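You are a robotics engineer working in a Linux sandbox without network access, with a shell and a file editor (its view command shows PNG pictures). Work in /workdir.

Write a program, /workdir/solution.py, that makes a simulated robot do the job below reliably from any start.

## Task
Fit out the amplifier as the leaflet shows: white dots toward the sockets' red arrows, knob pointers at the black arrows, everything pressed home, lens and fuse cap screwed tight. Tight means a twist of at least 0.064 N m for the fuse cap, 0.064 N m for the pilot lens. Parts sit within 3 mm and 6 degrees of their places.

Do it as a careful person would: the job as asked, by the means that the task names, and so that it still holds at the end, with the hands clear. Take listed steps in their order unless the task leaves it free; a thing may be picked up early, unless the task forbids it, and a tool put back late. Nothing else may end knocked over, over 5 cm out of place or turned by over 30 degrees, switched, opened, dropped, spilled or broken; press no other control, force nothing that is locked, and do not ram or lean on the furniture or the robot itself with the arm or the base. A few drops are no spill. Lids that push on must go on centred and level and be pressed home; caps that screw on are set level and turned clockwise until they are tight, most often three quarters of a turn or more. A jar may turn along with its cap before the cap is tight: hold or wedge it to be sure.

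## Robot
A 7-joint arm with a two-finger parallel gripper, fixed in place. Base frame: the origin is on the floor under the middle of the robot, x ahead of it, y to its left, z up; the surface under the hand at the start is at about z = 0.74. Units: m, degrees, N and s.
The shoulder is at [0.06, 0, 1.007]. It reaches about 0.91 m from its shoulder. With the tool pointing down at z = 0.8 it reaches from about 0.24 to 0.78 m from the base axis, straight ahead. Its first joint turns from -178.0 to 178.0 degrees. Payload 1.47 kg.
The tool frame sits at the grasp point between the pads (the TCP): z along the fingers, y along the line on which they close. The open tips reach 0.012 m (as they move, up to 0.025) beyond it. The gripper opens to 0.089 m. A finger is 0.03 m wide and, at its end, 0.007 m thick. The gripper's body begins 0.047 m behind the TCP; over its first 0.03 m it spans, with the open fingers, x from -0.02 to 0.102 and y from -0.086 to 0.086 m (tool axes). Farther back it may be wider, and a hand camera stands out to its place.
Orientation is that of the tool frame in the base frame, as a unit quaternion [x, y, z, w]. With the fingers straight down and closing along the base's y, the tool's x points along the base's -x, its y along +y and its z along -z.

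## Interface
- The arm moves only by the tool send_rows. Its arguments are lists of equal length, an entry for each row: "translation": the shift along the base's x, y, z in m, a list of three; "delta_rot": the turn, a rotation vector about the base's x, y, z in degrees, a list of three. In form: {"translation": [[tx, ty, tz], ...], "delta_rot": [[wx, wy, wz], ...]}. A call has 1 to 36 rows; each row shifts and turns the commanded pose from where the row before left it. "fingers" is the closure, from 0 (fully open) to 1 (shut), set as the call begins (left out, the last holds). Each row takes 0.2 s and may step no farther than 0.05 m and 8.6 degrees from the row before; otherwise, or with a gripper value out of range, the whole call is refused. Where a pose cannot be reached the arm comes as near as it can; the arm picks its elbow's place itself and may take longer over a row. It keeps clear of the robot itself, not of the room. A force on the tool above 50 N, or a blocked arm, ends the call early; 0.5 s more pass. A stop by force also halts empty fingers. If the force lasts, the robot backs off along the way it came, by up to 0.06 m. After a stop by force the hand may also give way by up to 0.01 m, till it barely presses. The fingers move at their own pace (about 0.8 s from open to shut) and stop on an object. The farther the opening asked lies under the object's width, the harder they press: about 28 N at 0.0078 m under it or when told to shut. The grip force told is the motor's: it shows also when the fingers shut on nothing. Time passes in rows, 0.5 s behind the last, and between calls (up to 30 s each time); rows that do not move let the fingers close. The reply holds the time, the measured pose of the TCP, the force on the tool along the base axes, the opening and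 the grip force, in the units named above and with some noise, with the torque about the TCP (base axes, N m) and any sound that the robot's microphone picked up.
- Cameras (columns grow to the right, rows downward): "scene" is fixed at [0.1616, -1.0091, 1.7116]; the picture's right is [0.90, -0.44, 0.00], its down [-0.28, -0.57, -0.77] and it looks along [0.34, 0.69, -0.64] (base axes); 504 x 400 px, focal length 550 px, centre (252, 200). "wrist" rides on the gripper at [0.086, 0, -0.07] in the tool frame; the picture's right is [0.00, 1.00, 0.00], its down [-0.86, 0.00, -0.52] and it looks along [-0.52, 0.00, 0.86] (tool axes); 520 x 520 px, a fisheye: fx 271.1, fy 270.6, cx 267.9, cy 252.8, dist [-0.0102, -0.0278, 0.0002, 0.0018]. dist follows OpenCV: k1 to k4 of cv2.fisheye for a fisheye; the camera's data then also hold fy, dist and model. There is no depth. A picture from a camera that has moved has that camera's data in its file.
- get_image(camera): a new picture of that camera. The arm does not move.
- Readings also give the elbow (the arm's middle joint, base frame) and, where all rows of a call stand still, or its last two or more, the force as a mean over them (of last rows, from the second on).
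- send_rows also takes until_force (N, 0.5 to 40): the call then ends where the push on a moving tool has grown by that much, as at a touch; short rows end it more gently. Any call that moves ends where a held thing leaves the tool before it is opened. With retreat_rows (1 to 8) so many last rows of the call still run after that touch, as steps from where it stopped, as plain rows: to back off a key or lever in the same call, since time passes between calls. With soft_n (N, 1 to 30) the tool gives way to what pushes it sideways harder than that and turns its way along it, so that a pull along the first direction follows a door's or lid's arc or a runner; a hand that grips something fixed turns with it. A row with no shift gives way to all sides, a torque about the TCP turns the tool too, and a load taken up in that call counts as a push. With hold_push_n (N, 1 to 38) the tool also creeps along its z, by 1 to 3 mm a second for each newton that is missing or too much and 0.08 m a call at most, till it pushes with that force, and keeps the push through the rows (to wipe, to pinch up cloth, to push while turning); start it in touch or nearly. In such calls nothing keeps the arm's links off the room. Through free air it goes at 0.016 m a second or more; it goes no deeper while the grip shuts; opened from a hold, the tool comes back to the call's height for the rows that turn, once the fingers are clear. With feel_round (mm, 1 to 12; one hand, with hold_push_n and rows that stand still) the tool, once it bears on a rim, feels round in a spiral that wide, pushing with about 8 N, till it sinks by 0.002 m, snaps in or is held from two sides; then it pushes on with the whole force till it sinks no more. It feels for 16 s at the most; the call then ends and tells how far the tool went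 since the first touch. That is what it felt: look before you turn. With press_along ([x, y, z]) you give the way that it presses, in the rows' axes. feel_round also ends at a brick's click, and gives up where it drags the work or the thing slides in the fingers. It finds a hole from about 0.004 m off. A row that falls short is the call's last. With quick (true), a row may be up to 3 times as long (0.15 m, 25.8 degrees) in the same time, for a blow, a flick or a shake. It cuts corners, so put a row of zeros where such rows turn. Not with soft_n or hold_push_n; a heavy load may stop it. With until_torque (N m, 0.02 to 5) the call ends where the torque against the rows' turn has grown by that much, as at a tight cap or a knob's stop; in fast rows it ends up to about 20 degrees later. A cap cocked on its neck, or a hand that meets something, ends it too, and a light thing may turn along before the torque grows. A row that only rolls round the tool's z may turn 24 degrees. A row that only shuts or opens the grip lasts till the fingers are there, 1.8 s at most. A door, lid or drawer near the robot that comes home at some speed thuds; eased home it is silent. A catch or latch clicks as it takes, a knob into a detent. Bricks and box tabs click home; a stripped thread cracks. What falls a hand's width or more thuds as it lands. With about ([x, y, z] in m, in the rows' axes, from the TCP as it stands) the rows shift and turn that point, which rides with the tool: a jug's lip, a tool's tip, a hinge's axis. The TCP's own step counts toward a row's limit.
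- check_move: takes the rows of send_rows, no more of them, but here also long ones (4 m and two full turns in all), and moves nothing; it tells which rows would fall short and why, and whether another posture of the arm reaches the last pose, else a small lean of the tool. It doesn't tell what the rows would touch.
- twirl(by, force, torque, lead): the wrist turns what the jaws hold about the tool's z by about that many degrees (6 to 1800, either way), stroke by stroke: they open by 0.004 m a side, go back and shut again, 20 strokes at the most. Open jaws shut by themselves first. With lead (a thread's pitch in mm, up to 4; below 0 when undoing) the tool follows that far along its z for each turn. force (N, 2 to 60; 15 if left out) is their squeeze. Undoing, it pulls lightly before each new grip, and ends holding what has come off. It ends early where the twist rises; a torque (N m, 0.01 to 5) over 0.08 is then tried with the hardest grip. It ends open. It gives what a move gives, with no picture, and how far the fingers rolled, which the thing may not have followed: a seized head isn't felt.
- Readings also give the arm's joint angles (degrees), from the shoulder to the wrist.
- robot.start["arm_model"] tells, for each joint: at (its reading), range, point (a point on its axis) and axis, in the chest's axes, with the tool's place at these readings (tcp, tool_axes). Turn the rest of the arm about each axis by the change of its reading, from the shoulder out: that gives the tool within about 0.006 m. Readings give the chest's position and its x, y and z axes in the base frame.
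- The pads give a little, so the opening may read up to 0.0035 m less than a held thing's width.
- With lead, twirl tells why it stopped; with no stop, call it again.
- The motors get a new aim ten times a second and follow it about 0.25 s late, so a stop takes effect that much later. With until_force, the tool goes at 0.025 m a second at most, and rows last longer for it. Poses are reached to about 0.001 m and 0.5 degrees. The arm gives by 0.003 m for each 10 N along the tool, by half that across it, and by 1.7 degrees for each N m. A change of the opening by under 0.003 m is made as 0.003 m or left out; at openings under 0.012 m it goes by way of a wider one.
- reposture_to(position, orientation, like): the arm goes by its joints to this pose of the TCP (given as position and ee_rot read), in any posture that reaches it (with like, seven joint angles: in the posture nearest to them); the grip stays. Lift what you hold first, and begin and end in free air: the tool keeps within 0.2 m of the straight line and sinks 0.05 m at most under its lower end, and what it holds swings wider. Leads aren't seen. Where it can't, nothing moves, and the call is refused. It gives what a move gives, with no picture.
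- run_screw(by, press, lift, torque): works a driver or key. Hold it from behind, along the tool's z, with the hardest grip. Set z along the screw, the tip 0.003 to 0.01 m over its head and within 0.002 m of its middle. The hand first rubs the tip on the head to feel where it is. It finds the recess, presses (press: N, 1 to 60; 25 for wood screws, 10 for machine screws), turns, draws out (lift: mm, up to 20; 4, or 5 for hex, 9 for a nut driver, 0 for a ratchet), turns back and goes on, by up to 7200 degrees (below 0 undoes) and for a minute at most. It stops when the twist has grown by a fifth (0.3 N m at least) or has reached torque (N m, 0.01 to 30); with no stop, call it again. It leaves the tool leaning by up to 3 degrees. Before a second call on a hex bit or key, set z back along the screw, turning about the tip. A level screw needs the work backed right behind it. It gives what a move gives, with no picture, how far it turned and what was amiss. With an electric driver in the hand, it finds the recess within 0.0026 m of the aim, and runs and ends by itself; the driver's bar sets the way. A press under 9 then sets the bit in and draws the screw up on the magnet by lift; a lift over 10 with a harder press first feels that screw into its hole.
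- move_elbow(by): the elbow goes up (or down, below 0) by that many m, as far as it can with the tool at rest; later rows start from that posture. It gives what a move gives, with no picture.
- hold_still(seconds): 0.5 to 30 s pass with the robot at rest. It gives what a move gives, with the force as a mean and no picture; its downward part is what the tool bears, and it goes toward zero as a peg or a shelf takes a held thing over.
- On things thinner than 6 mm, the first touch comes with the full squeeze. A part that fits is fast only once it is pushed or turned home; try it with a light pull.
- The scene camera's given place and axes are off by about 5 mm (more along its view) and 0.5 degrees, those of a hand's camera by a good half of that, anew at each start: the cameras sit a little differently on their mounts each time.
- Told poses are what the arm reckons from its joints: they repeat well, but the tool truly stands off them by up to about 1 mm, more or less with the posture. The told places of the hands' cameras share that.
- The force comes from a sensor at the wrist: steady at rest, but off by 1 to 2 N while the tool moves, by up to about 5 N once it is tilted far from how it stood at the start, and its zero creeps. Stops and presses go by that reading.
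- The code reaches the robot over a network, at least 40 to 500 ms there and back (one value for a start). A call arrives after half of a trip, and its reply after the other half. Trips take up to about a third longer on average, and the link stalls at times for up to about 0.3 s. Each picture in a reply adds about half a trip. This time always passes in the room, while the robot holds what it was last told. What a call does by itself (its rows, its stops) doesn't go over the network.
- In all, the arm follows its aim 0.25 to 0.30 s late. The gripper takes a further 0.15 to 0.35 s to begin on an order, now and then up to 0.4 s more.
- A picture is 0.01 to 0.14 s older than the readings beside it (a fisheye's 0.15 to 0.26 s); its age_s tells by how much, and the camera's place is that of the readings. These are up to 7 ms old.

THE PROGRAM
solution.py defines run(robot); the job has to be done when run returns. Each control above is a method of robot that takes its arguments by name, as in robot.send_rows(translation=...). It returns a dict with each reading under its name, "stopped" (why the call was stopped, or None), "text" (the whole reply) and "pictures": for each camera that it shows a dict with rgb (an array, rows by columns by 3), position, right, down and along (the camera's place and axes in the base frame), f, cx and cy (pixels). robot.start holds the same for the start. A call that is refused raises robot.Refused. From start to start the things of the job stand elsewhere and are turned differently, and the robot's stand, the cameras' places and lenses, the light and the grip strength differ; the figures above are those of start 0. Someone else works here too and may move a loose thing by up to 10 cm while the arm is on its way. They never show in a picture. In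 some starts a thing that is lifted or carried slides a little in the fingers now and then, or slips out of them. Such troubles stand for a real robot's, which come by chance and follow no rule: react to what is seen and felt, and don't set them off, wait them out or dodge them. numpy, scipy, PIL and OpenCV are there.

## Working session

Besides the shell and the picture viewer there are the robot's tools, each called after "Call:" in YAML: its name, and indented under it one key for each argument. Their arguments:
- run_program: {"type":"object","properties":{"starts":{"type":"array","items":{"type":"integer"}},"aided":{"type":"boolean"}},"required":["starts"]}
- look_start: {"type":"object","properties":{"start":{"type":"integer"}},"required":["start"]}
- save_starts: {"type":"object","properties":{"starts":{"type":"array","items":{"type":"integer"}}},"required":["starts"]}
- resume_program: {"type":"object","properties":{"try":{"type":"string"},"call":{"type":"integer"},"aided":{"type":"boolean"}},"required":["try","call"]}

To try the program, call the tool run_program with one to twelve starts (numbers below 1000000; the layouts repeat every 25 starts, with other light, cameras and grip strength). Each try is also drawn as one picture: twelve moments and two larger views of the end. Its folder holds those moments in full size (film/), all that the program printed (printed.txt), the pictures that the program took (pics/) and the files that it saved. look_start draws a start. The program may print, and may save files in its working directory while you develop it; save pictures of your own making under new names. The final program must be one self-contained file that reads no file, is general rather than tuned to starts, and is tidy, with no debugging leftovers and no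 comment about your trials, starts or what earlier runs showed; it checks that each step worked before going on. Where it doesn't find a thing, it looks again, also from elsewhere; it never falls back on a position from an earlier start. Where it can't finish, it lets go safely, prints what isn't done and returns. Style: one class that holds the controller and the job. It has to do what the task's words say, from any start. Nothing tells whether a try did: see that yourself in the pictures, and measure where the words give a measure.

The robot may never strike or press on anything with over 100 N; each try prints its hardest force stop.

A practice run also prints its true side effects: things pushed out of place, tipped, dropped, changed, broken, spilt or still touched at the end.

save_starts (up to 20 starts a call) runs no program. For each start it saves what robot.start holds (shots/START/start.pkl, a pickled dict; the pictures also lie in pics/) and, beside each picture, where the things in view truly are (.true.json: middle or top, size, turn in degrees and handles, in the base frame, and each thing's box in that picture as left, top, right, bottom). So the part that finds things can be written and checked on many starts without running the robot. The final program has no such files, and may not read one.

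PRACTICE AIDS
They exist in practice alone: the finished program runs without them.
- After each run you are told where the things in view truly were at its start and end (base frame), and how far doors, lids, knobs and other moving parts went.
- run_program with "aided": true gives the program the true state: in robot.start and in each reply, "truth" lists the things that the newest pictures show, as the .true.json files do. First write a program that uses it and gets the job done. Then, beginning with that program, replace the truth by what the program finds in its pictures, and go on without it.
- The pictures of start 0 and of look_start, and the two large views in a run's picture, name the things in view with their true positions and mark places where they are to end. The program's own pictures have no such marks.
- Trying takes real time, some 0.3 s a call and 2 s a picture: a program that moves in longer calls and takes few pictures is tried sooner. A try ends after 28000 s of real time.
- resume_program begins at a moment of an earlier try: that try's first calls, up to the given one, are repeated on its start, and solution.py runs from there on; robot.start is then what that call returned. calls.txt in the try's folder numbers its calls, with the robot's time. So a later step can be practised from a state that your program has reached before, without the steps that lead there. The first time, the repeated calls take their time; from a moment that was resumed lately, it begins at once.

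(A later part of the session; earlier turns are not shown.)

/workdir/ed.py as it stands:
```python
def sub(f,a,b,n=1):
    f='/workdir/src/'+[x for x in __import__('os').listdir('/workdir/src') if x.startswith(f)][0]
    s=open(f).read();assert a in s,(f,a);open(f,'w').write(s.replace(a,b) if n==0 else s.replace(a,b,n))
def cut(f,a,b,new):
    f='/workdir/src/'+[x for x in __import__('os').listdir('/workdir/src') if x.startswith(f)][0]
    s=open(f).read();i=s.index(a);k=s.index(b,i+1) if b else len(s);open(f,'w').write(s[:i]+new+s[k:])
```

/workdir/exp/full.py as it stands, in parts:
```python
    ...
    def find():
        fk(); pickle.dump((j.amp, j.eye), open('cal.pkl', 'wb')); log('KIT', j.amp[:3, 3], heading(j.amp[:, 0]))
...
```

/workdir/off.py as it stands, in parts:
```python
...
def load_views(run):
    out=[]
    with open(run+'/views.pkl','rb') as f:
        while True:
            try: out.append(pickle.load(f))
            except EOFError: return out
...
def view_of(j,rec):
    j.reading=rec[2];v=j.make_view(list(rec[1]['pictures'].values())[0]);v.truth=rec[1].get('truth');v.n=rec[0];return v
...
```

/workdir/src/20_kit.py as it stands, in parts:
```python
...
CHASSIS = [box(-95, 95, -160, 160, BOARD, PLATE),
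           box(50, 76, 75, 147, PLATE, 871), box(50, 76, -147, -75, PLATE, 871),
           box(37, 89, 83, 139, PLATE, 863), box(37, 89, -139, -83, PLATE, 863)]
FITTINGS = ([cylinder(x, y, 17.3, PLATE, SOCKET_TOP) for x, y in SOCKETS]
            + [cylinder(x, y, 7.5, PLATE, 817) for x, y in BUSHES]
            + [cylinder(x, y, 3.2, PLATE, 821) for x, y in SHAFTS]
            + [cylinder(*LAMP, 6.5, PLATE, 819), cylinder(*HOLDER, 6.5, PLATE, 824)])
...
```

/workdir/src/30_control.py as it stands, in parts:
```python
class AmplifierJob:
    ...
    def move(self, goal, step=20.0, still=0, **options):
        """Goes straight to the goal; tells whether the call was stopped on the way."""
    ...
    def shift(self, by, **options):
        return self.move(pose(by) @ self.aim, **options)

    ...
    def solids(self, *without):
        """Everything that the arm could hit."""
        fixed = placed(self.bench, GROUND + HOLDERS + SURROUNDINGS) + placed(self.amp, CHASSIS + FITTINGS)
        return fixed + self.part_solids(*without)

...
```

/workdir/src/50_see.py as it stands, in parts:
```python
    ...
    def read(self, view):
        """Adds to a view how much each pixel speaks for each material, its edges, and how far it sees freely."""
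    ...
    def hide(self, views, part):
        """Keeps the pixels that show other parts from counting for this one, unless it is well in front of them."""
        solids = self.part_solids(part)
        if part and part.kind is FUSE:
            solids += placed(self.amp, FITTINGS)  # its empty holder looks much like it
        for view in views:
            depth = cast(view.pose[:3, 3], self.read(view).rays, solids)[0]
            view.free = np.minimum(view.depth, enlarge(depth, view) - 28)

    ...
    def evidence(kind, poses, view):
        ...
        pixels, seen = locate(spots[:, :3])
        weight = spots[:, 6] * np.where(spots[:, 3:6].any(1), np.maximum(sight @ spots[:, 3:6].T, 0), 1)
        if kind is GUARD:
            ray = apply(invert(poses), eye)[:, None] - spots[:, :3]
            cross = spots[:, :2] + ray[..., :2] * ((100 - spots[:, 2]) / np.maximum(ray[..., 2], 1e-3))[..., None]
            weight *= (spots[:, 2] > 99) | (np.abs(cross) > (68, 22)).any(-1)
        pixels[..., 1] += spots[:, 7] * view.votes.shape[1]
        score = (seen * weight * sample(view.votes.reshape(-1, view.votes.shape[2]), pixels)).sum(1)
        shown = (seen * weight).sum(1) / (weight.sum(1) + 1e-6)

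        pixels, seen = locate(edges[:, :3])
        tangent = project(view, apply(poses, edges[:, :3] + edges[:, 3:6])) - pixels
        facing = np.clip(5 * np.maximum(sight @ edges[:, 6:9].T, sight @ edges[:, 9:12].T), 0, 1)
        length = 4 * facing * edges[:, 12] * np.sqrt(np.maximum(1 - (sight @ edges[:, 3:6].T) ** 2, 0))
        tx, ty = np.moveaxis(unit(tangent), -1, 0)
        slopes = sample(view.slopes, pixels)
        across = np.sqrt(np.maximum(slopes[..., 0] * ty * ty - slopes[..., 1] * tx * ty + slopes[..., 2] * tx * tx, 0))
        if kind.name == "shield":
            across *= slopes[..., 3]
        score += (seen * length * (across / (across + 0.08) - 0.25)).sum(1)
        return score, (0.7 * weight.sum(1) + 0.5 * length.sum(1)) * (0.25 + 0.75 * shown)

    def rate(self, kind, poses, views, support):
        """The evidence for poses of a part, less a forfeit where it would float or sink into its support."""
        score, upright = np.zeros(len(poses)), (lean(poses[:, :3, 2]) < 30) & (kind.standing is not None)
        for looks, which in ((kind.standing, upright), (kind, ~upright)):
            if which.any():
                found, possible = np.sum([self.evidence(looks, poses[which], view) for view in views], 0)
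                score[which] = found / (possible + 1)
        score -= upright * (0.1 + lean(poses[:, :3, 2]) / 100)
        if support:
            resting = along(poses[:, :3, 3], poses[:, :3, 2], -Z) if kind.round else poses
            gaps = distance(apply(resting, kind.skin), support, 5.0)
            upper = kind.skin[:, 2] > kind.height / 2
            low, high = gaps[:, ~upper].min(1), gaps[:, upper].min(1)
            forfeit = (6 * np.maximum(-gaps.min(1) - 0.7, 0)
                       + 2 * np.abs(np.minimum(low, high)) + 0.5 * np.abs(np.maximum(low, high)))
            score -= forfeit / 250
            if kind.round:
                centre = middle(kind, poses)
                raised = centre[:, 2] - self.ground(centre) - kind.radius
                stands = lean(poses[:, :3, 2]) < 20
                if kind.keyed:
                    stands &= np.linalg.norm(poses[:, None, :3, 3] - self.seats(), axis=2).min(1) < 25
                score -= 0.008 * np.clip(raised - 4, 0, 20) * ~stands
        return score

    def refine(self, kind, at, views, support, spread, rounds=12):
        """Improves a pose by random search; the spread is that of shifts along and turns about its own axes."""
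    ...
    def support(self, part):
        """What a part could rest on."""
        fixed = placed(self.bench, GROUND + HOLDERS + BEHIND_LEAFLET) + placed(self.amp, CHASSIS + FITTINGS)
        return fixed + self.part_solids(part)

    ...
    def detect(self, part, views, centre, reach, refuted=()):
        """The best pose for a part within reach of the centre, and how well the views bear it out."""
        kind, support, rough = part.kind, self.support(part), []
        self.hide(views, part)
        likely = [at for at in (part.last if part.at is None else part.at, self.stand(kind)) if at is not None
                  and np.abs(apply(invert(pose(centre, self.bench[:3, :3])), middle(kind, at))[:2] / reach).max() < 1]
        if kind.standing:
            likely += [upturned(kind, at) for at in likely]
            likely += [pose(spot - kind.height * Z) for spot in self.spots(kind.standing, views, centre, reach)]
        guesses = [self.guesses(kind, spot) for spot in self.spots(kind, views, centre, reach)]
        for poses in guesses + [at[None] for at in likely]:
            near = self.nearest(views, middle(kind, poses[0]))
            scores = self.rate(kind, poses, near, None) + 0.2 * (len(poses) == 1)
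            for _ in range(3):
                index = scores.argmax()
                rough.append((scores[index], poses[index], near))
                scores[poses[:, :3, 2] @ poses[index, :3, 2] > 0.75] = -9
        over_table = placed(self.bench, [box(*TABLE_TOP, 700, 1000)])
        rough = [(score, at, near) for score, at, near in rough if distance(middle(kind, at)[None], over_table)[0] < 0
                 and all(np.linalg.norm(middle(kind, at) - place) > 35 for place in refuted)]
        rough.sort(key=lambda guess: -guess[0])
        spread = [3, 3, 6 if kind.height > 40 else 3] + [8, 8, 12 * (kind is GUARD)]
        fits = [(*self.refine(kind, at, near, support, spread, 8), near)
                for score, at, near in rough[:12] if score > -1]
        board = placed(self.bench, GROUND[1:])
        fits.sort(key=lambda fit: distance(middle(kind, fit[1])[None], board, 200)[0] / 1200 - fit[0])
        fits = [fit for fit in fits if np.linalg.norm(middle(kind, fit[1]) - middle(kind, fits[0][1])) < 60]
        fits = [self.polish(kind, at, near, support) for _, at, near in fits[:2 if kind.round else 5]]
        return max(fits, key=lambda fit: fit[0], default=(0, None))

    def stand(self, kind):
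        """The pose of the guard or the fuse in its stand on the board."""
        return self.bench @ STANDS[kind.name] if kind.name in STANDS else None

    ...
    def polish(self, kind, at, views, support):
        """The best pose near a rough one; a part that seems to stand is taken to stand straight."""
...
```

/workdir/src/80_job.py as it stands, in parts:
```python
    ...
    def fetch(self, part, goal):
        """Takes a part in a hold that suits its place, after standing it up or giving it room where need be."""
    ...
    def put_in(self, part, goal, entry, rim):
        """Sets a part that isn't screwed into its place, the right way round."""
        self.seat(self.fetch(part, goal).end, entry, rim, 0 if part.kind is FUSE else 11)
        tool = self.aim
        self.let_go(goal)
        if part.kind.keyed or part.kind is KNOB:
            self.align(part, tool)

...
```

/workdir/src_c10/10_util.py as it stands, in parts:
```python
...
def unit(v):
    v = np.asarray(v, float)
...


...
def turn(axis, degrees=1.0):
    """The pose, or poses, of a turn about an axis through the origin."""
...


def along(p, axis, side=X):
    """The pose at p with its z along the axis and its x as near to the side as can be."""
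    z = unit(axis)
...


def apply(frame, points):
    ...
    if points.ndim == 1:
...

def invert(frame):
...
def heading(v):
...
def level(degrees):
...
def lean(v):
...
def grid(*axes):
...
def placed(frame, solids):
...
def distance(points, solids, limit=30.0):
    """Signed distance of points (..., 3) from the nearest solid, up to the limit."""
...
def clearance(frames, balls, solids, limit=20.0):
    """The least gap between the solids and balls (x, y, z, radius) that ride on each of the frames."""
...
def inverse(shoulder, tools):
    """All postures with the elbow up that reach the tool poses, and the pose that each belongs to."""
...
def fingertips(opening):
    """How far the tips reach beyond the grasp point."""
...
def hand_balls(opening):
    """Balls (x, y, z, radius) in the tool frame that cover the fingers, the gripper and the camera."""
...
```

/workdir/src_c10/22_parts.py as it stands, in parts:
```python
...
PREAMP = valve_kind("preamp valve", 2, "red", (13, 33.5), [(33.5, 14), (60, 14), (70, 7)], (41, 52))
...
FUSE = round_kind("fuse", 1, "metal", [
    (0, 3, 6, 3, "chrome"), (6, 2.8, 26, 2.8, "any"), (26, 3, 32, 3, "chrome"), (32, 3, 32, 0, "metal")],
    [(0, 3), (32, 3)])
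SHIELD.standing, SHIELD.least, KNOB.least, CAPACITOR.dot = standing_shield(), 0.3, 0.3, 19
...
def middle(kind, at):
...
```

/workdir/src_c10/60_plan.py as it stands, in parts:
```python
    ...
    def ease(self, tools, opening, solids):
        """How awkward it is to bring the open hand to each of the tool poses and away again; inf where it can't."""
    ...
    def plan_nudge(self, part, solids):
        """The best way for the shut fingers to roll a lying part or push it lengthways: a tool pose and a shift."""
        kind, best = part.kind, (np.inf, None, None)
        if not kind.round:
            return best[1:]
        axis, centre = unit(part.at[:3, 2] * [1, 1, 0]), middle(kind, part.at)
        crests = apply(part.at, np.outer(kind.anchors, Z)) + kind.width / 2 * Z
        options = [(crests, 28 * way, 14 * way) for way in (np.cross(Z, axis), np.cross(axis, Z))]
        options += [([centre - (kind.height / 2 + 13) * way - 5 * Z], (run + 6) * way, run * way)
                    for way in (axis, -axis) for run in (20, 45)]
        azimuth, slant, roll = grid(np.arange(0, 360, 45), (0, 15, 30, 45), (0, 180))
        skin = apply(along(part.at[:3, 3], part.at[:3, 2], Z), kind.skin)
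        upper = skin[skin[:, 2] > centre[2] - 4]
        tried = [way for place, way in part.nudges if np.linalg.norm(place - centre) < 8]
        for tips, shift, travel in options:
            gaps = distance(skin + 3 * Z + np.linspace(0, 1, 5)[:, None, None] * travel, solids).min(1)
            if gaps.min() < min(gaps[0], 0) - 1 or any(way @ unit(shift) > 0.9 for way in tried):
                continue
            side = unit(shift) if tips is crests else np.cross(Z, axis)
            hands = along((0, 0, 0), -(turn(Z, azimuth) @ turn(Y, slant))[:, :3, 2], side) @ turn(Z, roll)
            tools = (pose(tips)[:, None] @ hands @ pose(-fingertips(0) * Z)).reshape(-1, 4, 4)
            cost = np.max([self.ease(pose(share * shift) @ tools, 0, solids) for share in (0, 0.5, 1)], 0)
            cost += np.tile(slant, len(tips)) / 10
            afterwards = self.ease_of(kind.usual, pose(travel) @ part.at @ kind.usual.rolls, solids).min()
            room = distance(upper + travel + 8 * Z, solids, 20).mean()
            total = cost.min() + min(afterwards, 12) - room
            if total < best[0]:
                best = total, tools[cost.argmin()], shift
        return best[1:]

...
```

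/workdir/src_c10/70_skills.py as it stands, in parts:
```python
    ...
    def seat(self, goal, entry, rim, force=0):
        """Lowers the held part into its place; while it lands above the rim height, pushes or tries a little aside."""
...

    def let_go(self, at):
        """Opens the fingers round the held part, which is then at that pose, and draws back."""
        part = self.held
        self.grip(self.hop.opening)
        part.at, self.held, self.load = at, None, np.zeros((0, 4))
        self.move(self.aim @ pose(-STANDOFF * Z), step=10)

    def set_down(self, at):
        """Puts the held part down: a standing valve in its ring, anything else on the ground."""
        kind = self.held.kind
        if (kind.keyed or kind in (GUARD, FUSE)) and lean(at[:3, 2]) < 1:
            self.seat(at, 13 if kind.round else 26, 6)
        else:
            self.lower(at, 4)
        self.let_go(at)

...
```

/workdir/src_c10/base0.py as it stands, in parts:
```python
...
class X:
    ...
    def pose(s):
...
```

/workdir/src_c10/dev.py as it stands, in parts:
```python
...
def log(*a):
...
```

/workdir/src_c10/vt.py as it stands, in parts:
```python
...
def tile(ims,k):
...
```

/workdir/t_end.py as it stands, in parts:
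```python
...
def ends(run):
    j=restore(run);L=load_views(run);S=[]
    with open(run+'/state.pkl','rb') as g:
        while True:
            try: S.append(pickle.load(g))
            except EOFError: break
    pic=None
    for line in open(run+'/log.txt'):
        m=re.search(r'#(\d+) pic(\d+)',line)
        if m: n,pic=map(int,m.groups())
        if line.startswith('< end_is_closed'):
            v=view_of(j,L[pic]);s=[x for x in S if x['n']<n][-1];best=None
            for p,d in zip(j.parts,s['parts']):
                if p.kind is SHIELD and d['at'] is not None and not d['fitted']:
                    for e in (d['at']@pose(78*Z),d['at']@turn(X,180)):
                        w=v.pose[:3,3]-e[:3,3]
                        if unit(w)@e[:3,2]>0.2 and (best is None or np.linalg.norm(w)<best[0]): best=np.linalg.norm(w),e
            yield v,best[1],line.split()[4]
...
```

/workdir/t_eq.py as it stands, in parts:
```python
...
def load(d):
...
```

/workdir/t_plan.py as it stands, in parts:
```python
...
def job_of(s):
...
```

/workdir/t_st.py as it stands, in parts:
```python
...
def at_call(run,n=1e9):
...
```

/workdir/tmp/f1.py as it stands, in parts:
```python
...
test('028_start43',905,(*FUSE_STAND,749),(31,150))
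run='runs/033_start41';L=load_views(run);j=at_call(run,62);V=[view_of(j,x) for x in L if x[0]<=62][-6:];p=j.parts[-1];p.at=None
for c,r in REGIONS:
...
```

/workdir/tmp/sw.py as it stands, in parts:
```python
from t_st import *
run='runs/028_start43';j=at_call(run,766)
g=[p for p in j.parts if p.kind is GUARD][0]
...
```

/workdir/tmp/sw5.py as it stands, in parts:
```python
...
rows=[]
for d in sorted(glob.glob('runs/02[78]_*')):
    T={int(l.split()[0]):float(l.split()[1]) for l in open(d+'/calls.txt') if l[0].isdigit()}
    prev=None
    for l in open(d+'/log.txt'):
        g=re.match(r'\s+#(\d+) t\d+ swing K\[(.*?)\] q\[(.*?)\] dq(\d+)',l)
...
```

View /workdir/tmp/a.png

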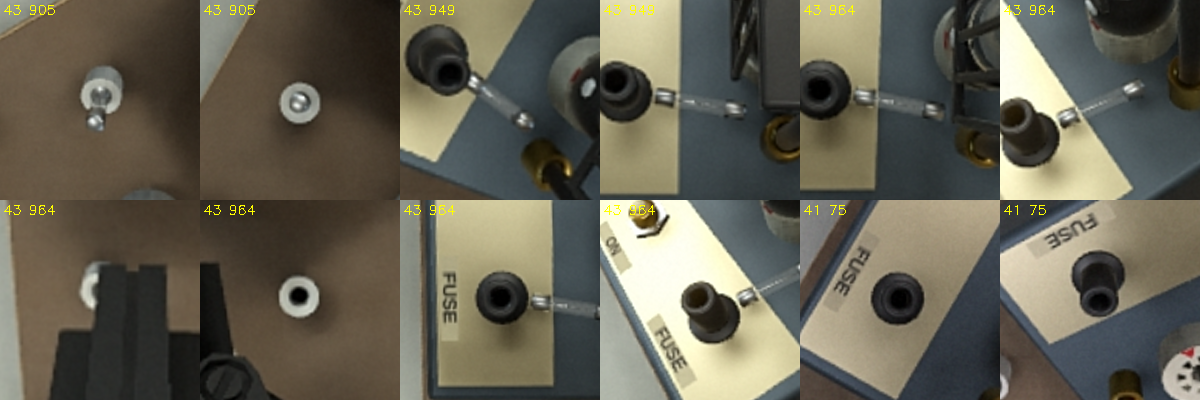

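```bash
cd /workdir && grep -n -A5 "^BACKDROPS" src/22_parts.py; cat > tmp/f3.py <<'EOF'
from t_st import *
import re
# collect view pairs of the fuse
cases=[]
for run in sorted(glob.glob('runs/02[78]_*'))[::2]+['runs/028_start43']:
    txt=open(run+'/log.txt').read();i=txt.find('> put_in fuse [')
    if i<0: continue
    ns=[int(x) for x in re.findall(r'#(\d+) pic',txt[i:])[:2]]
    cases.append((run,ns[1]))
cases+=[('runs/028_start43',n) for n in (949,964,978,992)]+[('runs/033_start41',75)]
out=[]
for run,n in cases:
    L=[x for x in load_views(run) if x[0]<=n][-2:];out.append((run,n,L))
pickle.dump(out,open('tmp/fusecases.pkl','wb'));print(len(out))
EOF
PYTHONPATH=.:$PYTHONPATH python tmp/f3.py; cat > tmp/f4.py <<'EOF'
from t_st import *
def K(j,p): return apply(invert(j.amp),p).round().astype(int)
for run,n,L in pickle.load(open('tmp/fusecases.pkl','rb'))[int(sys.argv[1])::2]:
    j=at_call(run,n);V=[view_of(j,x) for x in L];p=j.parts[-1];p.fitted=False
    t=[t for v in V for t in v.truth if 'cartridge' in t['name']];c=1000*np.array(t[0]['centre'])
    st=j.stand(FUSE);j.hide(V,p);qs=j.polish(FUSE,st,V,j.support(p))[0]
    txt='stand %.2f'%qs
    if t[0]['tilt']>50:
        a=along(c,level(t[0]['yaw']+90.),Z)@pose(-16*Z);q,at=j.refine(FUSE,a,V,j.support(p),(1,1,1,3,3,0));txt+=' lying %.2f %s'%(q,middle(FUSE,at)-c)
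    p.at=None;cen=middle(FUSE,st) if n==75 and 0 else apply(j.amp,(-64,-118,822)) if n==75 else c
    q,at=j.detect(p,V,cen,(150,150));txt+=' best %.2f %s t%d'%(q,K(j,middle(FUSE,at)),lean(at[:3,2])) if at is not None else ' none'
    print(run[5:],n,txt,'true',K(j,c),flush=True)
EOF
(PYTHONPATH=.:$PYTHONPATH python tmp/f4.py 0 > tmp/o0.txt &  PYTHONPATH=.:$PYTHONPATH python tmp/f4.py 1 > tmp/o1.txt; wait); cat tmp/o0.txt tmp/o1.txt
```

```text
25:BACKDROPS = [(False, [box(*TABLE_TOP, 700, TABLE)], ["table"]), (False, GROUND[1:], ["board"]),
26-             (False, HOLDERS, ["white", "board"]), (False, [LABEL], ["white", "cream", "grey"]),
27-             (False, [LEADS], ["table", "red", "wine", "blue", "rust", "black", "grey"]),
28-             (True, CHASSIS[:1], ["plate", "gold", "black"]), (True, CHASSIS[1:], ["black", "grey"]),
29-             (True, FITTINGS, ["white", "black", "gold"])]
30-
17
027_start25 767 stand 0.53 best 0.55 [ -55 -343  764] t0 true [ -75 -209  764]
027_start29 840 stand 0.53 best 1.23 [  47 -145  812] t120 true [ -75 -210  764]
027_start33 752 stand 0.56 best 0.56 [ -75 -210  765] t0 true [ -75 -210  764]
028_start36 1015 stand 0.59 best 0.94 [-70 -69 813] t125 true [ -75 -210  764]
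028_start40 754 stand 0.51 best 0.84 [-63 -64 808] t117 true [ -75 -210  763]
028_start44 817 stand 0.52 best 1.02 [ -46 -346  754] t140 true [ -76 -210  763]
028_start43 949 stand 0.48 lying 0.47 [-0.  -1.1 -0. ] best 0.58 [ -75 -210  765] t0 true [ -37 -120  807]
028_start43 978 stand 0.68 lying 0.47 [-0.7 -1.3  0.1] best 0.68 [ -75 -209  765] t0 true [ -37 -120  807]
033_start41 75 stand 0.65 best 1.07 [ -6  -6 816] t133 true [ -75 -209  764]
027_start27 802 stand 0.52 best 0.52 [ -75 -210  765] t0 true [ -74 -210  764]
027_start31 721 stand 0.49 best 0.61 [  35 -137  815] t130 true [ -74 -210  764]
027_start35 660 stand 0.58 best 2.18 [   8 -136  807] t129 true [ -74 -211  764]
028_start38 766 stand 0.54 best 0.54 [ -75 -210  765] t0 true [ -76 -210  764]
028_start42 879 stand 0.56 best 1.00 [   1 -130  813] t125 true [ -76 -210  764]
028_start43 905 stand 0.60 best 0.97 [ -85 -346  752] t129 true [ -76 -208  764]
028_start43 964 stand 0.68 lying 0.48 [-1.1 -1.6  0.4] best 0.68 [ -75 -210  765] t0 true [ -36 -120  807]
028_start43 992 stand 0.67 lying 0.47 [-0.8 -1.2  0.5] best 0.67 [ -75 -209  765] t0 true [ -37 -119  807]
```

```bash
cd /workdir && cat > tmp/e1.py <<'EOF'
from ed import *
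sub('50','''        shown = (seen * weight).sum(1) / (weight.sum(1) + 1e-6)
''','''        possible = 0.7 * (weight * (0.25 + 0.75 * seen)).sum(1)
''')
sub('50','''        return score, (0.7 * weight.sum(1) + 0.5 * length.sum(1)) * (0.25 + 0.75 * shown)''',
'''        return score, possible + 0.5 * (length * (0.25 + 0.75 * seen)).sum(1)''')
sub('22','''    (0, 3, 6, 3, "chrome"), (6, 2.8, 26, 2.8, "any"), (26, 3, 32, 3, "chrome"), (32, 3, 32, 0, "metal")],
    [(0, 3), (32, 3)])''','''    (0, 3, 6, 3, "chrome"), (26, 3, 32, 3, "chrome"), (32, 3, 32, 0, "metal")], [(0, 3), (32, 3)])''')
EOF
PYTHONPATH=.:$PYTHONPATH python tmp/e1.py; (PYTHONPATH=.:$PYTHONPATH python tmp/f4.py 0 > tmp/o0.txt &  PYTHONPATH=.:$PYTHONPATH python tmp/f4.py 1 > tmp/o1.txt; wait); cat tmp/o0.txt tmp/o1.txt
```

```text
027_start25 767 stand 0.64 best 0.64 [ -75 -209  765] t0 true [ -75 -209  764]
027_start29 840 stand 0.67 best 1.09 [  46 -145  813] t120 true [ -75 -210  764]
027_start33 752 stand 0.67 best 0.67 [ -75 -210  765] t0 true [ -75 -210  764]
028_start36 1015 stand 0.68 best 0.68 [ -74 -210  765] t0 true [ -75 -210  764]
028_start40 754 stand 0.63 best 0.63 [ -75 -210  765] t0 true [ -75 -210  763]
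028_start44 817 stand 0.62 best 1.10 [  47 -144  812] t120 true [ -76 -210  763]
028_start43 949 stand 0.54 lying 0.64 [-0.7 -1.2 -0.4] best 0.65 [ -75 -210  765] t0 true [ -37 -120  807]
028_start43 978 stand 0.63 lying 0.65 [-0.6 -1.2  0.3] best 0.63 [ -75 -209  765] t0 true [ -37 -120  807]
033_start41 75 stand 0.74 best 0.74 [ -75 -210  765] t0 true [ -75 -209  764]
027_start27 802 stand 0.63 best 0.63 [ -75 -210  765] t0 true [ -74 -210  764]
027_start31 721 stand 0.59 best 0.59 [ -75 -210  765] t0 true [ -74 -210  764]
027_start35 660 stand 0.67 best 1.11 [  46 -145  812] t121 true [ -74 -211  764]
028_start38 766 stand 0.64 best 0.63 [ -75 -210  765] t0 true [ -76 -210  764]
028_start42 879 stand 0.69 best 0.69 [ -75 -210  765] t0 true [ -76 -210  764]
028_start43 905 stand 0.70 best 0.83 [  45 -144  814] t128 true [ -76 -208  764]
028_start43 964 stand 0.63 lying 0.67 [-1.  -1.4  0.3] best 0.63 [ -75 -210  765] t0 true [ -36 -120  807]
028_start43 992 stand 0.63 lying 0.64 [-0.1 -1.2  0.2] best 0.63 [ -75 -209  765] t0 true [ -37 -119  807]
```

```bash
cd /workdir && cat > tmp/e1.py <<'EOF'
from ed import *
sub('50','''placed(self.amp, FITTINGS)  # its empty holder looks much like it''','''placed(self.amp, CHASSIS[1:] + FITTINGS)  # their small glints look much like it''')
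EOF
PYTHONPATH=.:$PYTHONPATH python tmp/e1.py; (PYTHONPATH=.:$PYTHONPATH python tmp/f4.py 0 > tmp/o0.txt &  PYTHONPATH=.:$PYTHONPATH python tmp/f4.py 1 > tmp/o1.txt; wait); cat tmp/o0.txt tmp/o1.txt; PYTHONPATH=.:$PYTHONPATH python tmp/f1.py
```

```text
027_start25 767 stand 0.64 best 1.00 [ -47 -355  763] t125 true [ -75 -209  764]
027_start29 840 stand 0.67 best 0.95 [  45 -146  813] t121 true [ -75 -210  764]
027_start33 752 stand 0.67 best 0.67 [ -75 -210  765] t0 true [ -75 -210  764]
028_start36 1015 stand 0.68 best 0.68 [ -74 -210  765] t0 true [ -75 -210  764]
028_start40 754 stand 0.63 best 0.63 [ -75 -210  765] t0 true [ -75 -210  763]
028_start44 817 stand 0.62 best 0.62 [ -75 -210  765] t0 true [ -76 -210  763]
028_start43 949 stand 0.54 lying 0.64 [-0.7 -1.2 -0.4] best 0.65 [ -75 -210  765] t0 true [ -37 -120  807]
028_start43 978 stand 0.63 lying 0.65 [-0.6 -1.2  0.3] best 0.63 [ -75 -209  765] t0 true [ -37 -120  807]
033_start41 75 stand 0.74 best 0.74 [ -75 -210  765] t0 true [ -75 -209  764]
027_start27 802 stand 0.63 best 0.63 [ -75 -210  765] t0 true [ -74 -210  764]
027_start31 721 stand 0.59 best 0.59 [ -75 -210  765] t0 true [ -74 -210  764]
027_start35 660 stand 0.67 best 0.91 [  -1 -139  815] t127 true [ -74 -211  764]
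028_start38 766 stand 0.64 best 0.63 [ -75 -210  765] t0 true [ -76 -210  764]
028_start42 879 stand 0.69 best 0.69 [ -75 -210  765] t0 true [ -76 -210  764]
028_start43 905 stand 0.70 best 0.70 [ -75 -210  765] t0 true [ -76 -208  764]
028_start43 964 stand 0.63 lying 0.67 [-1.  -1.4  0.3] best 0.63 [ -75 -210  765] t0 true [ -36 -120  807]
028_start43 992 stand 0.63 lying 0.64 [-0.1 -1.2  0.2] best 0.63 [ -75 -209  765] t0 true [ -37 -119  807]
028_start43 949 ['0.66 [ -54.6 -118.6  819.6] t156', '0.66 [ -54.6 -118.5  819.6] t156'] stand 0.54 true [array([ -36.7, -120.1,  806.8])]
028_start43 964 ['0.67 [ -37.4 -121.4  807. ] t90', '0.67 [ -37.4 -121.5  807.1] t90'] stand 0.63 true [array([ -36.4, -120. ,  806.8])]
028_start43 978 ['0.60 [ -92.8 -133.2  808.5] t153', '0.63 [ -75.3 -209.2  765. ] t0'] stand 0.63 true [array([ -36.7, -119.7,  806.8])]
033_start41 75 ['0.55 [ -92.2 -153.5  807.1] t154', '0.74 [ -75. -210.  765.] t0'] stand 0.74 true [array([ -74.8, -209.4,  763.7])]
028_start43 905 ['0.70 [ -75.3 -209.5  765. ] t0', '0.70 [ -75.3 -209.5  765. ] t0'] stand 0.70 true [array([ -75.6, -208.1,  763.8])]
0.6699857546579387 [ -75. -210.  765.]
0.7569268507967125 [ -94.4 -126.9  765.3]
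```

```bash
cd /workdir && cat > tmp/e1.py <<'EOF'
from ed import *
sub('50','''        score -= upright * (0.1 + lean(poses[:, :3, 2]) / 100)
''','''        score -= upright * (0.1 + lean(poses[:, :3, 2]) / 100)
        if kind is FUSE:  # it can hardly rest aslant, and many a glint would pass for it if it could
            score -= np.abs(np.sin(np.radians(2 * lean(poses[:, :3, 2])))) / 2
''')
EOF
PYTHONPATH=.:$PYTHONPATH python tmp/e1.py; (PYTHONPATH=.:$PYTHONPATH python tmp/f4.py 0 > tmp/o0.txt &  PYTHONPATH=.:$PYTHONPATH python tmp/f4.py 1 > tmp/o1.txt; wait); cat tmp/o0.txt tmp/o1.txt; PYTHONPATH=.:$PYTHONPATH python tmp/f1.py
```

```text
027_start25 767 stand 0.64 best 0.64 [ -75 -209  765] t0 true [ -75 -209  764]
027_start29 840 stand 0.66 best 0.66 [ -75 -210  765] t0 true [ -75 -210  764]
027_start33 752 stand 0.67 best 0.67 [ -75 -210  765] t0 true [ -75 -210  764]
028_start36 1015 stand 0.65 best 0.65 [ -74 -210  765] t0 true [ -75 -210  764]
028_start40 754 stand 0.61 best 0.61 [ -75 -210  765] t0 true [ -75 -210  763]
028_start44 817 stand 0.61 best 0.61 [ -75 -210  765] t0 true [ -76 -210  763]
028_start43 949 stand 0.42 lying 0.64 [-0.7 -1.2 -0.3] best 0.64 [ -37 -121  806] t90 true [ -37 -120  807]
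028_start43 978 stand 0.60 lying 0.65 [-0.6 -1.2  0.2] best 0.60 [ -75 -209  765] t0 true [ -37 -120  807]
033_start41 75 stand 0.69 best 0.69 [ -75 -210  765] t0 true [ -75 -209  764]
027_start27 802 stand 0.62 best 0.62 [ -75 -210  765] t0 true [ -74 -210  764]
027_start31 721 stand 0.54 best 0.54 [ -75 -210  765] t0 true [ -74 -210  764]
027_start35 660 stand 0.64 best 0.64 [ -75 -210  765] t0 true [ -74 -211  764]
028_start38 766 stand 0.63 best 0.63 [ -75 -210  765] t0 true [ -76 -210  764]
028_start42 879 stand 0.66 best 0.66 [ -75 -210  765] t0 true [ -76 -210  764]
028_start43 905 stand 0.68 best 0.68 [ -75 -210  765] t0 true [ -76 -208  764]
028_start43 964 stand 0.59 lying 0.66 [-1.1 -1.4  0.2] best 0.59 [ -75 -210  765] t0 true [ -36 -120  807]
028_start43 992 stand 0.60 lying 0.64 [-0.2 -1.2  0.1] best 0.60 [ -75 -209  765] t0 true [ -37 -119  807]
028_start43 949 ['0.55 [ -56.3 -114.7  805.2] t90', '0.64 [ -37.5 -121.2  806.3] t89'] stand 0.42 true [array([ -36.7, -120.1,  806.8])]
028_start43 964 ['0.67 [ -37.5 -121.4  807. ] t89', '0.67 [ -37.5 -121.5  807. ] t90'] stand 0.59 true [array([ -36.4, -120. ,  806.8])]
028_start43 978 ['0.66 [ -37.3 -120.9  807. ] t90', '0.60 [ -75.3 -209.2  765. ] t0'] stand 0.60 true [array([ -36.7, -119.7,  806.8])]
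033_start41 75 ['0.46 [ -90.4 -124.8  806.5] t90', '0.69 [ -75. -210.  765.] t0'] stand 0.69 true [array([ -74.8, -209.4,  763.7])]
028_start43 905 ['0.68 [ -75.3 -209.5  765. ] t0', '0.68 [ -75.3 -209.5  765. ] t0'] stand 0.68 true [array([ -75.6, -208.1,  763.8])]
0.6622773434902928 [ -75. -210.  765.]
0.6727292608100484 [-96.  -76.8 820. ]
```

```bash
cd /workdir && for r in runs/02[78]_*; do grep -E "^[<>!]" $r/log.txt | awk '/put_in fuse \[/{f=1} f&&/lower|seat|press/{printf "%s %s %s %s| ",$2,$3,$4,$5;n++} n==3{exit}'; echo " $r"; done; cat runs/034*/printed.txt | cut -c1-330 | head -12
```

```text
lower above 17.6 | seat above 1.1 | press -0.10 set() |  runs/027_start25
lower above 18.0 | seat above 1.2 | press -0.10 set() |  runs/027_start26
lower above 1.2 | seat above 1.2 | press 0.10 set() |  runs/027_start27
lower above 17.2 | seat above 1.1 | press 0.00 set() |  runs/027_start28
lower above 1.1 | seat above 1.1 | press 0.20 set() |  runs/027_start29
lower above 1.1 | seat above 1.1 | press 0.00 set() |  runs/027_start30
lower above 1.1 | seat above 1.1 | press -0.20 set() |  runs/027_start31
lower above 0.8 | seat above 0.8 | press -0.30 set() |  runs/027_start32
lower above 1.0 | seat above 1.0 | press -0.20 set() |  runs/027_start33
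lower above 17.9 | seat above 4.0 | press 0.00 set() |  runs/027_start34
lower above 0.9 | seat above 0.9 | press 0.10 set() |  runs/027_start35
lower above 17.6 | seat above 1.0 | press -0.10 set() |  runs/027_start49
lower above 1.1 | seat above 1.1 | press 0.00 set() |  runs/028_start36
lower above 1.1 | seat above 1.1 | press -0.10 set() |  runs/028_start37
lower above 17.3 | seat above 0.8 | press -0.20 set() |  runs/028_start38
lower above 17.8 | seat above 0.8 | press -0.40 set() |  runs/028_start39
lower above 1.1 | seat above 1.1 | press 0.00 set() |  runs/028_start40
lower above 17.6 | seat the fuse didn't| lower above 9.8 |  runs/028_start41
lower above 17.2 | seat above 2.6 | press -0.10 set() |  runs/028_start42
lower above 19.0 | seat above 8.0 | press -7.80 set() |  runs/028_start43
lower above 0.8 | seat above 0.8 | press -0.40 set() |  runs/028_start44
 runs/028_start46
 runs/028_start47
lower above 0.8 | seat above 0.8 | press -0.50 set() |  runs/028_start48
0 +0: 17.5>5.5 (1.2,1.2) S0.9 S0.1 | -1: 18.5>18.4 (-0.7,0.1) | +1: 0.9>0.9 (1.1,0.1) | -2: 18.6>18.5 (-1.8,0.3) | +2: 3.4>3.4 (1.4,0.3) S0.1 S-0.3 tilt 4
1.2 +0: 18.3>18.3 (0.6,1.3) | -1: 18.8>18.7 (-1.1,1.1) | +1: 1.3>1.3 (1.4,0.7) | -2: 18.6>18.6 (-1.9,1.3) | +2: 8.1>8.1 (1.6,1.2) S0.9 S0.6 tilt 5
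-1.2 +0: 18.8>18.8 (0.1,-1.2) | -1: 18.7>18.8 (-0.6,-0.8) | +1: 18.4>18.3 (1.1,-1.2) | -2: 18.6>18.6 (-1.9,-1.0) | +2: 17.7>16.5 (2.9,0.1) tilt 6
0 +0: 17.8>5.6 (-0.7,1.8) S0.2 S-0.7 | -1: 18.4>5.8 (-0.5,1.7) | +1: 19.0>19.0 (1.2,-0.3) | -2: 18.8>3.9 (-0.8,1.8) | +2: 18.7>18.7 (2.1,0.5) tilt 0
1.2 +0: 17.2>5.4 (-0.2,2.2) S0.4 S-0.0 | -1: 17.0>5.4 (-0.6,1.8) | +1: 0.8>0.8 (-0.4,1.3) | -2: 1.0>1.0 (-1.1,1.2) | +2: 19.0>18.8 (1.8,1.4) tilt 0
-1.2 +0: 18.7>18.7 (0.2,-1.2) | -1: 18.7>18.6 (-0.3,-0.7) | +1: 18.8>18.6 (1.1,-0.6) | -2: 18.8>18.4 (-1.5,-0.7) | +2: 18.7>18.8 (2.6,-0.7) tilt 0
```

```bash
cd /workdir && cat > tmp/e1.py <<'EOF'
from ed import *
sub('50','''        self.hide(views, part)
        likely = [at for at in (part.last if part.at is None else part.at, self.stand(kind)) if at is not None
''','''        self.hide(views, part)
        stand = self.stand(kind)
        if kind is FUSE and part.failed and (part.at is None or np.linalg.norm((part.at - stand)[:3, 3]) > 12):
            refuted = [*refuted, middle(kind, stand)]  # its empty stand looks much like the full one
        likely = [at for at in (part.last if part.at is None else part.at, stand) if at is not None
''')
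sub('70','''    def let_go(self, at):''','''    def is_hemmed_in(self):
        """Feels whether the held part is in a hole, and hasn't gone down beside it."""
        low, way, stops = self.aim, unit(np.cross(Z, self.aim[:3, 1])), []
        for side in (1, -1):
            self.move(pose(1.5 * Z) @ low, step=1)
            stops.append(self.shift(3.5 * side * way, step=0.5, until_force=2.5))
        self.move(low, step=1)
        return all(stops)

    def let_go(self, at):''')
sub('70','''            self.seat(at, 13 if kind.round else 26, 6)''','''            self.seat(at, 13 if kind.round else 26, 6, 8 * (kind is FUSE))''')
sub('80','''        self.seat(self.fetch(part, goal).end, entry, rim, 0 if part.kind is FUSE else 11)
''','''        self.seat(self.fetch(part, goal).end, entry, rim, 8 if part.kind is FUSE else 11)
        if part.kind is FUSE and not self.is_hemmed_in():
            raise RuntimeError("the fuse went down beside its holder")
''')
EOF
PYTHONPATH=.:$PYTHONPATH python tmp/e1.py; grep -E "^[<>!MTP]" runs/028_start46/log.txt | awk '/put_in preamp/{f=1} f' | head -70 | cut -c1-170
```

```text
> put_in preamp valve [ -8.  125.  805.5] 13 7 call 258
< locate . K[ 35.2 197.3 763.1] tilt 93 head 105.0 q0.82 TRUE d[ 0.3  0.2 -0.4] tilt 93 yaw -48.0 ft [0.746, 0.781] cpu2
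< plan_hop pream hop(8.7/0.0 rest) lean 12>12 end K[-165.  435.  755.] pitch 104  
> take pream hop(8.7/0.0 rest) call 264
< confirm True  
< lower  above 0.7 
MOVED preamp valve [-165.6  431.4  754.7] tilt 93 yaw -163.0 call 285
< locate . K[-164.9  432.2  754.7] tilt 90 head 135.0 q0.74 TRUE d[-0.7 -0.8 -0. ] tilt 93 yaw -163.0 ft [0.735, 0.775] 
< plan_hop pream hop(3.5/0.0 final) lean 60>30 end K[ 60. 300. 784.] pitch 30  
> take pream hop(3.5/0.0 rest) call 288
< confirm True  
! take the preamp valve slipped out of the fingers
! put_in the preamp valve slipped out of the fingers
> recover call 295
MOVED preamp valve [-176.6  408.4  754.7] tilt 93 yaw -155.0 call 302
< check_chassis  [ 615.6 -170.5    0.3] -0.02 
> put_in preamp valve [ -8.  125.  805.5] 13 7 call 302
< locate . K[-176.   409.5  754.8] tilt 92 head -71.2 q0.77 TRUE d[-0.7 -1.  -0.1] tilt 93 yaw -155.0 ft [0.733, 0.778] 
< plan_hop pream hop(4.8/0.0 final) lean 46>45 end K[ -10. -225.  784.] pitch 45  
> take pream hop(4.8/0.0 rest) call 310
< confirm True  
< lower  above 1.5 
< seat  above 1.5 
MOVED preamp valve [  -9.5 -225.5  783.7] tilt 0 yaw 103.0 call 329
< locate . K[  -9.9 -225.1  784. ] tilt 0 head 0.0 q0.66 TRUE d[ 0.3 -0.4 -0.3] tilt 0 yaw 103.0 ft [0.749, 0.819] cpu4
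< dot_in  None from 143 
< dot_in  14.2 from -1 
< find_dot True K[  -9.9 -225.1  784. ] tilt 0 head 14.2 q0.66 TRUE d[ 0.3 -0.4 -0.3] tilt 0 yaw 103.0 ft [0.749, 0.819] 
< plan_fit pream hop(0.5/0.3 final) lean 0>0 end K[ -8. 125. 840.] pitch 0  
> take pream hop(0.5/0.3 final) call 343
< confirm True  
< lower  above 11.2 
< seat  above 1.7 
> align preamp valve [ -9.7 124.8 865.3] call 364
MOVED preamp valve [ -8.6 125.5 841.7] tilt 0 yaw -92.0 call 368
< dot_in  177.0 from 180 
POINTER -3.0316080400527596 TRUE d[-0.6  0.5 36.2] tilt 0 yaw -92.0 ft [0.807, 0.876]
< dot_in  179.8 from 180 
POINTER -0.17752050925895446 TRUE d[-0.6  0.5 36.2] tilt 0 yaw -89.0 ft [0.807, 0.876]
< press -0.10 {'snap'} 
< check_chassis  [ 615.7 -170.5    0.3] -0.02 
> put_in preamp valve [ -8.   62.  805.5] 13 7 call 394
< locate . K[287.9 303.4 755.1] tilt 93 head -85.0 q0.78 TRUE d[-1.7  0.2 -0.4] tilt 92 yaw -174.0 ft [0.732, 0.778] 
< plan_hop pream hop(inf/0.0 final) lean 92>0 end K[135. 225. 784.] pitch 0  
< plan_escape pream hop(inf/0.0 rest) lean 122>63 end K[-195.  -45.  755.] pitch 30  cpu4
> make_room preamp valve call 402
> nudge preamp valve call 402
< plan_nudge None None
! make_room no way to take the preamp valve
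! put_in no way to take the preamp valve
> recover call 402
< check_chassis  [ 616.  -170.6    0.3] -0.03 
> put_in preamp valve [ -8.   62.  805.5] 13 7 call 408
< locate . K[286.5 303.  754.5] tilt 93 head -83.0 q0.78 TRUE d[-0.6  0.7  0.1] tilt 92 yaw -174.0 ft [0.732, 0.778] 
< plan_hop pream hop(inf/0.0 final) lean 92>0 end K[134. 225. 784.] pitch 0  
< plan_escape pream hop(inf/0.0 rest) lean 122>63 end K[-195.  -45.  755.] pitch 30  cpu4
> make_room preamp valve call 415
> nudge preamp valve call 415
< plan_nudge [271.4 305.7 784.7] [-27.4  -5.7   0. ]
MOVED preamp valve [279.8 301.7 754.7] tilt 93 yaw -172.0 call 425
< locate . K[280.7 301.6 754.9] tilt 93 head -84.2 q0.78 TRUE d[-0.9  0.2 -0.3] tilt 93 yaw -172.0 ft [0.735, 0.775] 
< plan_hop pream hop(inf/0.0 final) lean 92>0 end K[134. 225. 784.] pitch 0  
< plan_escape pream hop(inf/0.0 rest) lean 122>63 end K[-195.  -45.  755.] pitch 30  cpu3
> make_room preamp valve call 428
> nudge preamp valve call 428
< plan_nudge [263.8 337.3 766.9] [  2.7 -25.9   0. ]
MOVED preamp valve [284.9 269.7 754.7] tilt 93 yaw -170.0 call 439
< locate . K[285.6 270.1 754.7] tilt 91 head -83.1 q0.77 TRUE d[-0.7 -0.4 -0. ] tilt 93 yaw -170.0 ft [0.735, 0.775] 
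< plan_hop pream hop(inf/0.0 final) lean 91>0 end K[134. 225. 784.] pitch 0  
< plan_escape pream hop(inf/0.0 rest) lean 121>63 end K[-195.  -45.  755.] pitch 30  cpu3
```

```bash
cd /workdir && cat > tmp/e1.py <<'EOF'
from ed import *
sub('60','''        options = [(crests, 28 * way, 14 * way) for way in (np.cross(Z, axis), np.cross(axis, Z))]
        options += [([centre - (kind.height / 2 + 13) * way - 5 * Z], (run + 6) * way, run * way)
                    for way in (axis, -axis) for run in (20, 45)]
        azimuth, slant, roll = grid(np.arange(0, 360, 45), (0, 15, 30, 45), (0, 180))
''','''        options = [(True, crests - kind.width / 5 * way, 28 * way, 14 * way)
                   for way in (np.cross(Z, axis), np.cross(axis, Z))]
        options += [(False, [centre - (kind.height / 2 + 13) * way - 5 * Z], (run + 6) * way, run * way)
                    for way in (axis, -axis) for run in (20, 45)]
        azimuth, slant, roll = grid(np.arange(0, 360, 45), (0, 15, 30, 45, 60), (0, 90, 180, 270))
        lines = -(turn(Z, azimuth + heading(centre - self.shoulder)) @ turn(Y, slant))[:, :3, 2]
''')
cut('60','        for tips, shift, travel in options:','            gaps = distance(skin','        for rolling, tips, shift, travel in options:\n')
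cut('60','            side = unit(shift) if tips is crests','            cost = np.max([self.ease(','''            hands = along((0, 0, 0), lines, unit(shift) if rolling else np.cross(Z, axis)) @ turn(Z, roll)
            lowest_edge = np.clip(-10 * hands[:, 2, :3], -1, 1) * [15, 7, 0]
            hands = hands @ pose(-fingertips(0) * Z - rolling * lowest_edge)
            tools = (pose(tips)[:, None] @ hands).reshape(-1, 4, 4)
''')
sub('60','''            cost += np.tile(slant, len(tips)) / 10
''','''            cost += np.tile(slant / 10 + (roll % 180 > 0) * (0.5 if rolling else np.inf), len(tips))
''')
EOF
PYTHONPATH=.:$PYTHONPATH python tmp/e1.py; sed -n '/def plan_nudge/,/def stands/p' src/60_plan.py; python t_plan.py 028_start46:402,028_start46:428,028_start46:445 4
```

```text
    def plan_nudge(self, part, solids):
        """The best way for the shut fingers to roll a lying part or push it lengthways: a tool pose and a shift."""
        kind, best = part.kind, (np.inf, None, None)
        if not kind.round:
            return best[1:]
        axis, centre = unit(part.at[:3, 2] * [1, 1, 0]), middle(kind, part.at)
        crests = apply(part.at, np.outer(kind.anchors, Z)) + kind.width / 2 * Z
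        options = [(True, crests - kind.width / 5 * way, 28 * way, 14 * way)
                   for way in (np.cross(Z, axis), np.cross(axis, Z))]
        options += [(False, [centre - (kind.height / 2 + 13) * way - 5 * Z], (run + 6) * way, run * way)
                    for way in (axis, -axis) for run in (20, 45)]
        azimuth, slant, roll = grid(np.arange(0, 360, 45), (0, 15, 30, 45, 60), (0, 90, 180, 270))
        lines = -(turn(Z, azimuth + heading(centre - self.shoulder)) @ turn(Y, slant))[:, :3, 2]
        skin = apply(along(part.at[:3, 3], part.at[:3, 2], Z), kind.skin)
        upper = skin[skin[:, 2] > centre[2] - 4]
        tried = [way for place, way in part.nudges if np.linalg.norm(place - centre) < 8]
        for rolling, tips, shift, travel in options:
            gaps = distance(skin + 3 * Z + np.linspace(0, 1, 5)[:, None, None] * travel, solids).min(1)
            if gaps.min() < min(gaps[0], 0) - 1 or any(way @ unit(shift) > 0.9 for way in tried):
                continue
            hands = along((0, 0, 0), lines, unit(shift) if rolling else np.cross(Z, axis)) @ turn(Z, roll)
            lowest_edge = np.clip(-10 * hands[:, 2, :3], -1, 1) * [15, 7, 0]
            hands = hands @ pose(-fingertips(0) * Z - rolling * lowest_edge)
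            tools = (pose(tips)[:, None] @ hands).reshape(-1, 4, 4)
            cost = np.max([self.ease(pose(share * shift) @ tools, 0, solids) for share in (0, 0.5, 1)], 0)
            cost += np.tile(slant / 10 + (roll % 180 > 0) * (0.5 if rolling else np.inf), len(tips))
            afterwards = self.ease_of(kind.usual, pose(travel) @ part.at @ kind.usual.rolls, solids).min()
            room = distance(upper + travel + 8 * Z, solids, 20).mean()
            total = cost.min() + min(afterwards, 12) - room
            if total < best[0]:
                best = total, tools[cost.argmin()], shift
        return best[1:]

    def stands(self, part, solids, shunned):
028_start46:402 5s pre !!no way to take the preamp valve[288. 303. 755.]
028_start46:428 11s pre ROLL ESC5.0/30>3 4.7/63>30 0.7/0>0
028_start46:445 16s pre ROLL ROLL ESC4.2/22>3 4.7/63>30 0.7/0>0<string>:1570: RuntimeWarning: invalid value encountered in multiply
```

```bash
cd /workdir && cat > tmp/e1.py <<'EOF'
from ed import *
sub('60','''            cost += np.tile(slant / 10 + (roll % 180 > 0) * (0.5 if rolling else np.inf), len(tips))
''','''            cost += np.tile(slant / 10 + np.where(roll % 180, 0.5 if rolling else np.inf, 0), len(tips))
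''')
EOF
PYTHONPATH=.:$PYTHONPATH python tmp/e1.py; python t_plan.py 028_start46:402 4; cat > tmp/n1.py <<'EOF'
from t_plan import *
j=job_of('028_start46:402');p=[p for p in j.parts if p.kind is PREAMP and not p.fitted][0]
c=middle(PREAMP,p.at);print(c,j.shoulder,np.linalg.norm(c-j.shoulder),p.at[:3,2])
S=j.solids(p);out=unit((c-j.shoulder)*[1,1,0])
for beyond in (6,0,-6):
  for s in (30,37,45,52,60,67):
    row=[]
    for az in (-30,-15,0,15,30):
        line=np.sin(np.radians(s))*level(heading(out)+az)-np.cos(np.radians(s))*Z
        h=along((0,0,0),line,out)@turn(Z,np.array([0,90,180,270]))
        e=np.clip(-10*h[:,2,:3],-1,1)*[15,7,0]
        T=pose(c+14*Z+beyond*out)@h@pose(-fingertips(0)*Z-e)
        ik=[len(inverse(j.shoulder,t[None])[0])>0 for t in T];cl=clearance(T,hand_balls(0),S);ea=j.ease(T,0,S)
        row.append(''.join('-' if not a else 'c' if b<.8 else 'e' if not np.isfinite(x) else 'O' for a,b,x in zip(ik,cl,ea)))
    print(beyond,s,row)
EOF
PYTHONPATH=.:$PYTHONPATH python tmp/n1.py
```

```text
028_start46:402 4s pre !!no way to take the preamp valve[288. 303. 755.]
[903.7 132.8 755.4] [  60.     0.  1007.2] 890.4191233192416 [-0.1  1.  -0. ]
6 30 ['----', '----', '----', '----', '----']
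6 37 ['----', '----', '-O-O', '----', '----']
6 45 ['----', 'OOOO', '----', 'OcOO', '----']
6 52 ['OOOO', '----', '----', '----', 'OcOO']
6 60 ['OOcO', '----', 'ee-e', '----', 'OceO']
6 67 ['OOcc', 'O-cO', 'ee-e', 'Occ-', 'ecce']
0 30 ['----', '----', '----', '----', '----']
0 37 ['----', '-O-O', 'OO-O', '-O-O', '----']
0 45 ['-O-O', 'Oeee', '----', 'Oeee', '-c-O']
0 52 ['OOeO', '----', '----', '----', 'OcOO']
0 60 ['OOcO', '----', 'eO-O', '----', 'OccO']
0 67 ['OOcc', 'O-cO', 'ee-e', 'Occ-', 'ecce']
-6 30 ['----', '----', '----', '----', '----']
-6 37 ['----', 'OO-O', 'OO-O', 'OO-O', '----']
-6 45 ['OOOO', 'Oece', '----', 'Oece', 'OcOO']
-6 52 ['OOcO', '----', '----', '----', 'OccO']
-6 60 ['OOcO', '----', 'OO-O', '----', 'OccO']
-6 67 ['OOcc', 'O-ce', 'ec-c', 'Occ-', 'ecce']
```

```bash
cd /workdir && cat > tmp/e1.py <<'EOF'
from ed import *
sub('60','''grid(np.arange(0, 360, 45), (0, 15, 30, 45, 60), (0, 90, 180, 270))''','''grid(np.arange(0, 360, 15), (0, 15, 30, 45, 60), (0, 90, 180, 270))''')
EOF
PYTHONPATH=.:$PYTHONPATH python tmp/e1.py; python t_plan.py 028_start46:402,028_start46:428 4; grep -E "^[<>!MTP]" runs/028_start46/log.txt | sed -n 1,4p | cut -c1-400; grep -n "MOVED preamp" runs/028_start46/log.txt | head -3
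```

```text
028_start46:402 10s pre ROLL ESC5.0/30>3 4.7/63>30 0.7/0>0
028_start46:428 11s pre ROLL ESC5.0/30>3 4.7/63>30 0.7/0>0
< press -0.72 set() 
> survey . call 24
< survey . gua[  75 -305]0.62 cap[102 197]0.72 pre[ 36 197]0.82 pre[287 302]0.86 rec[142  -9]0.73 shi[121 319]0.77 shi[-77 334]0.65 kno[-73 266]0.89 kno[-49 194]0.79 kno[-21 242]0.76 pow[ 127 -168]0.77 pow[-225 -186]0.65 fus[-105 -272]0.67 len[ -94 -333]0.70 fus[ -75 -210]0.00 cpu26
< check_chassis  [ 615.4 -170.4    0.3] -0.03 
313:MOVED preamp valve [-165.6  431.4  754.7] tilt 93 yaw -163.0 call 285
334:MOVED preamp valve [-176.6  408.4  754.7] tilt 93 yaw -155.0 call 302
366:MOVED preamp valve [  -9.5 -225.5  783.7] tilt 0 yaw 103.0 call 329
```

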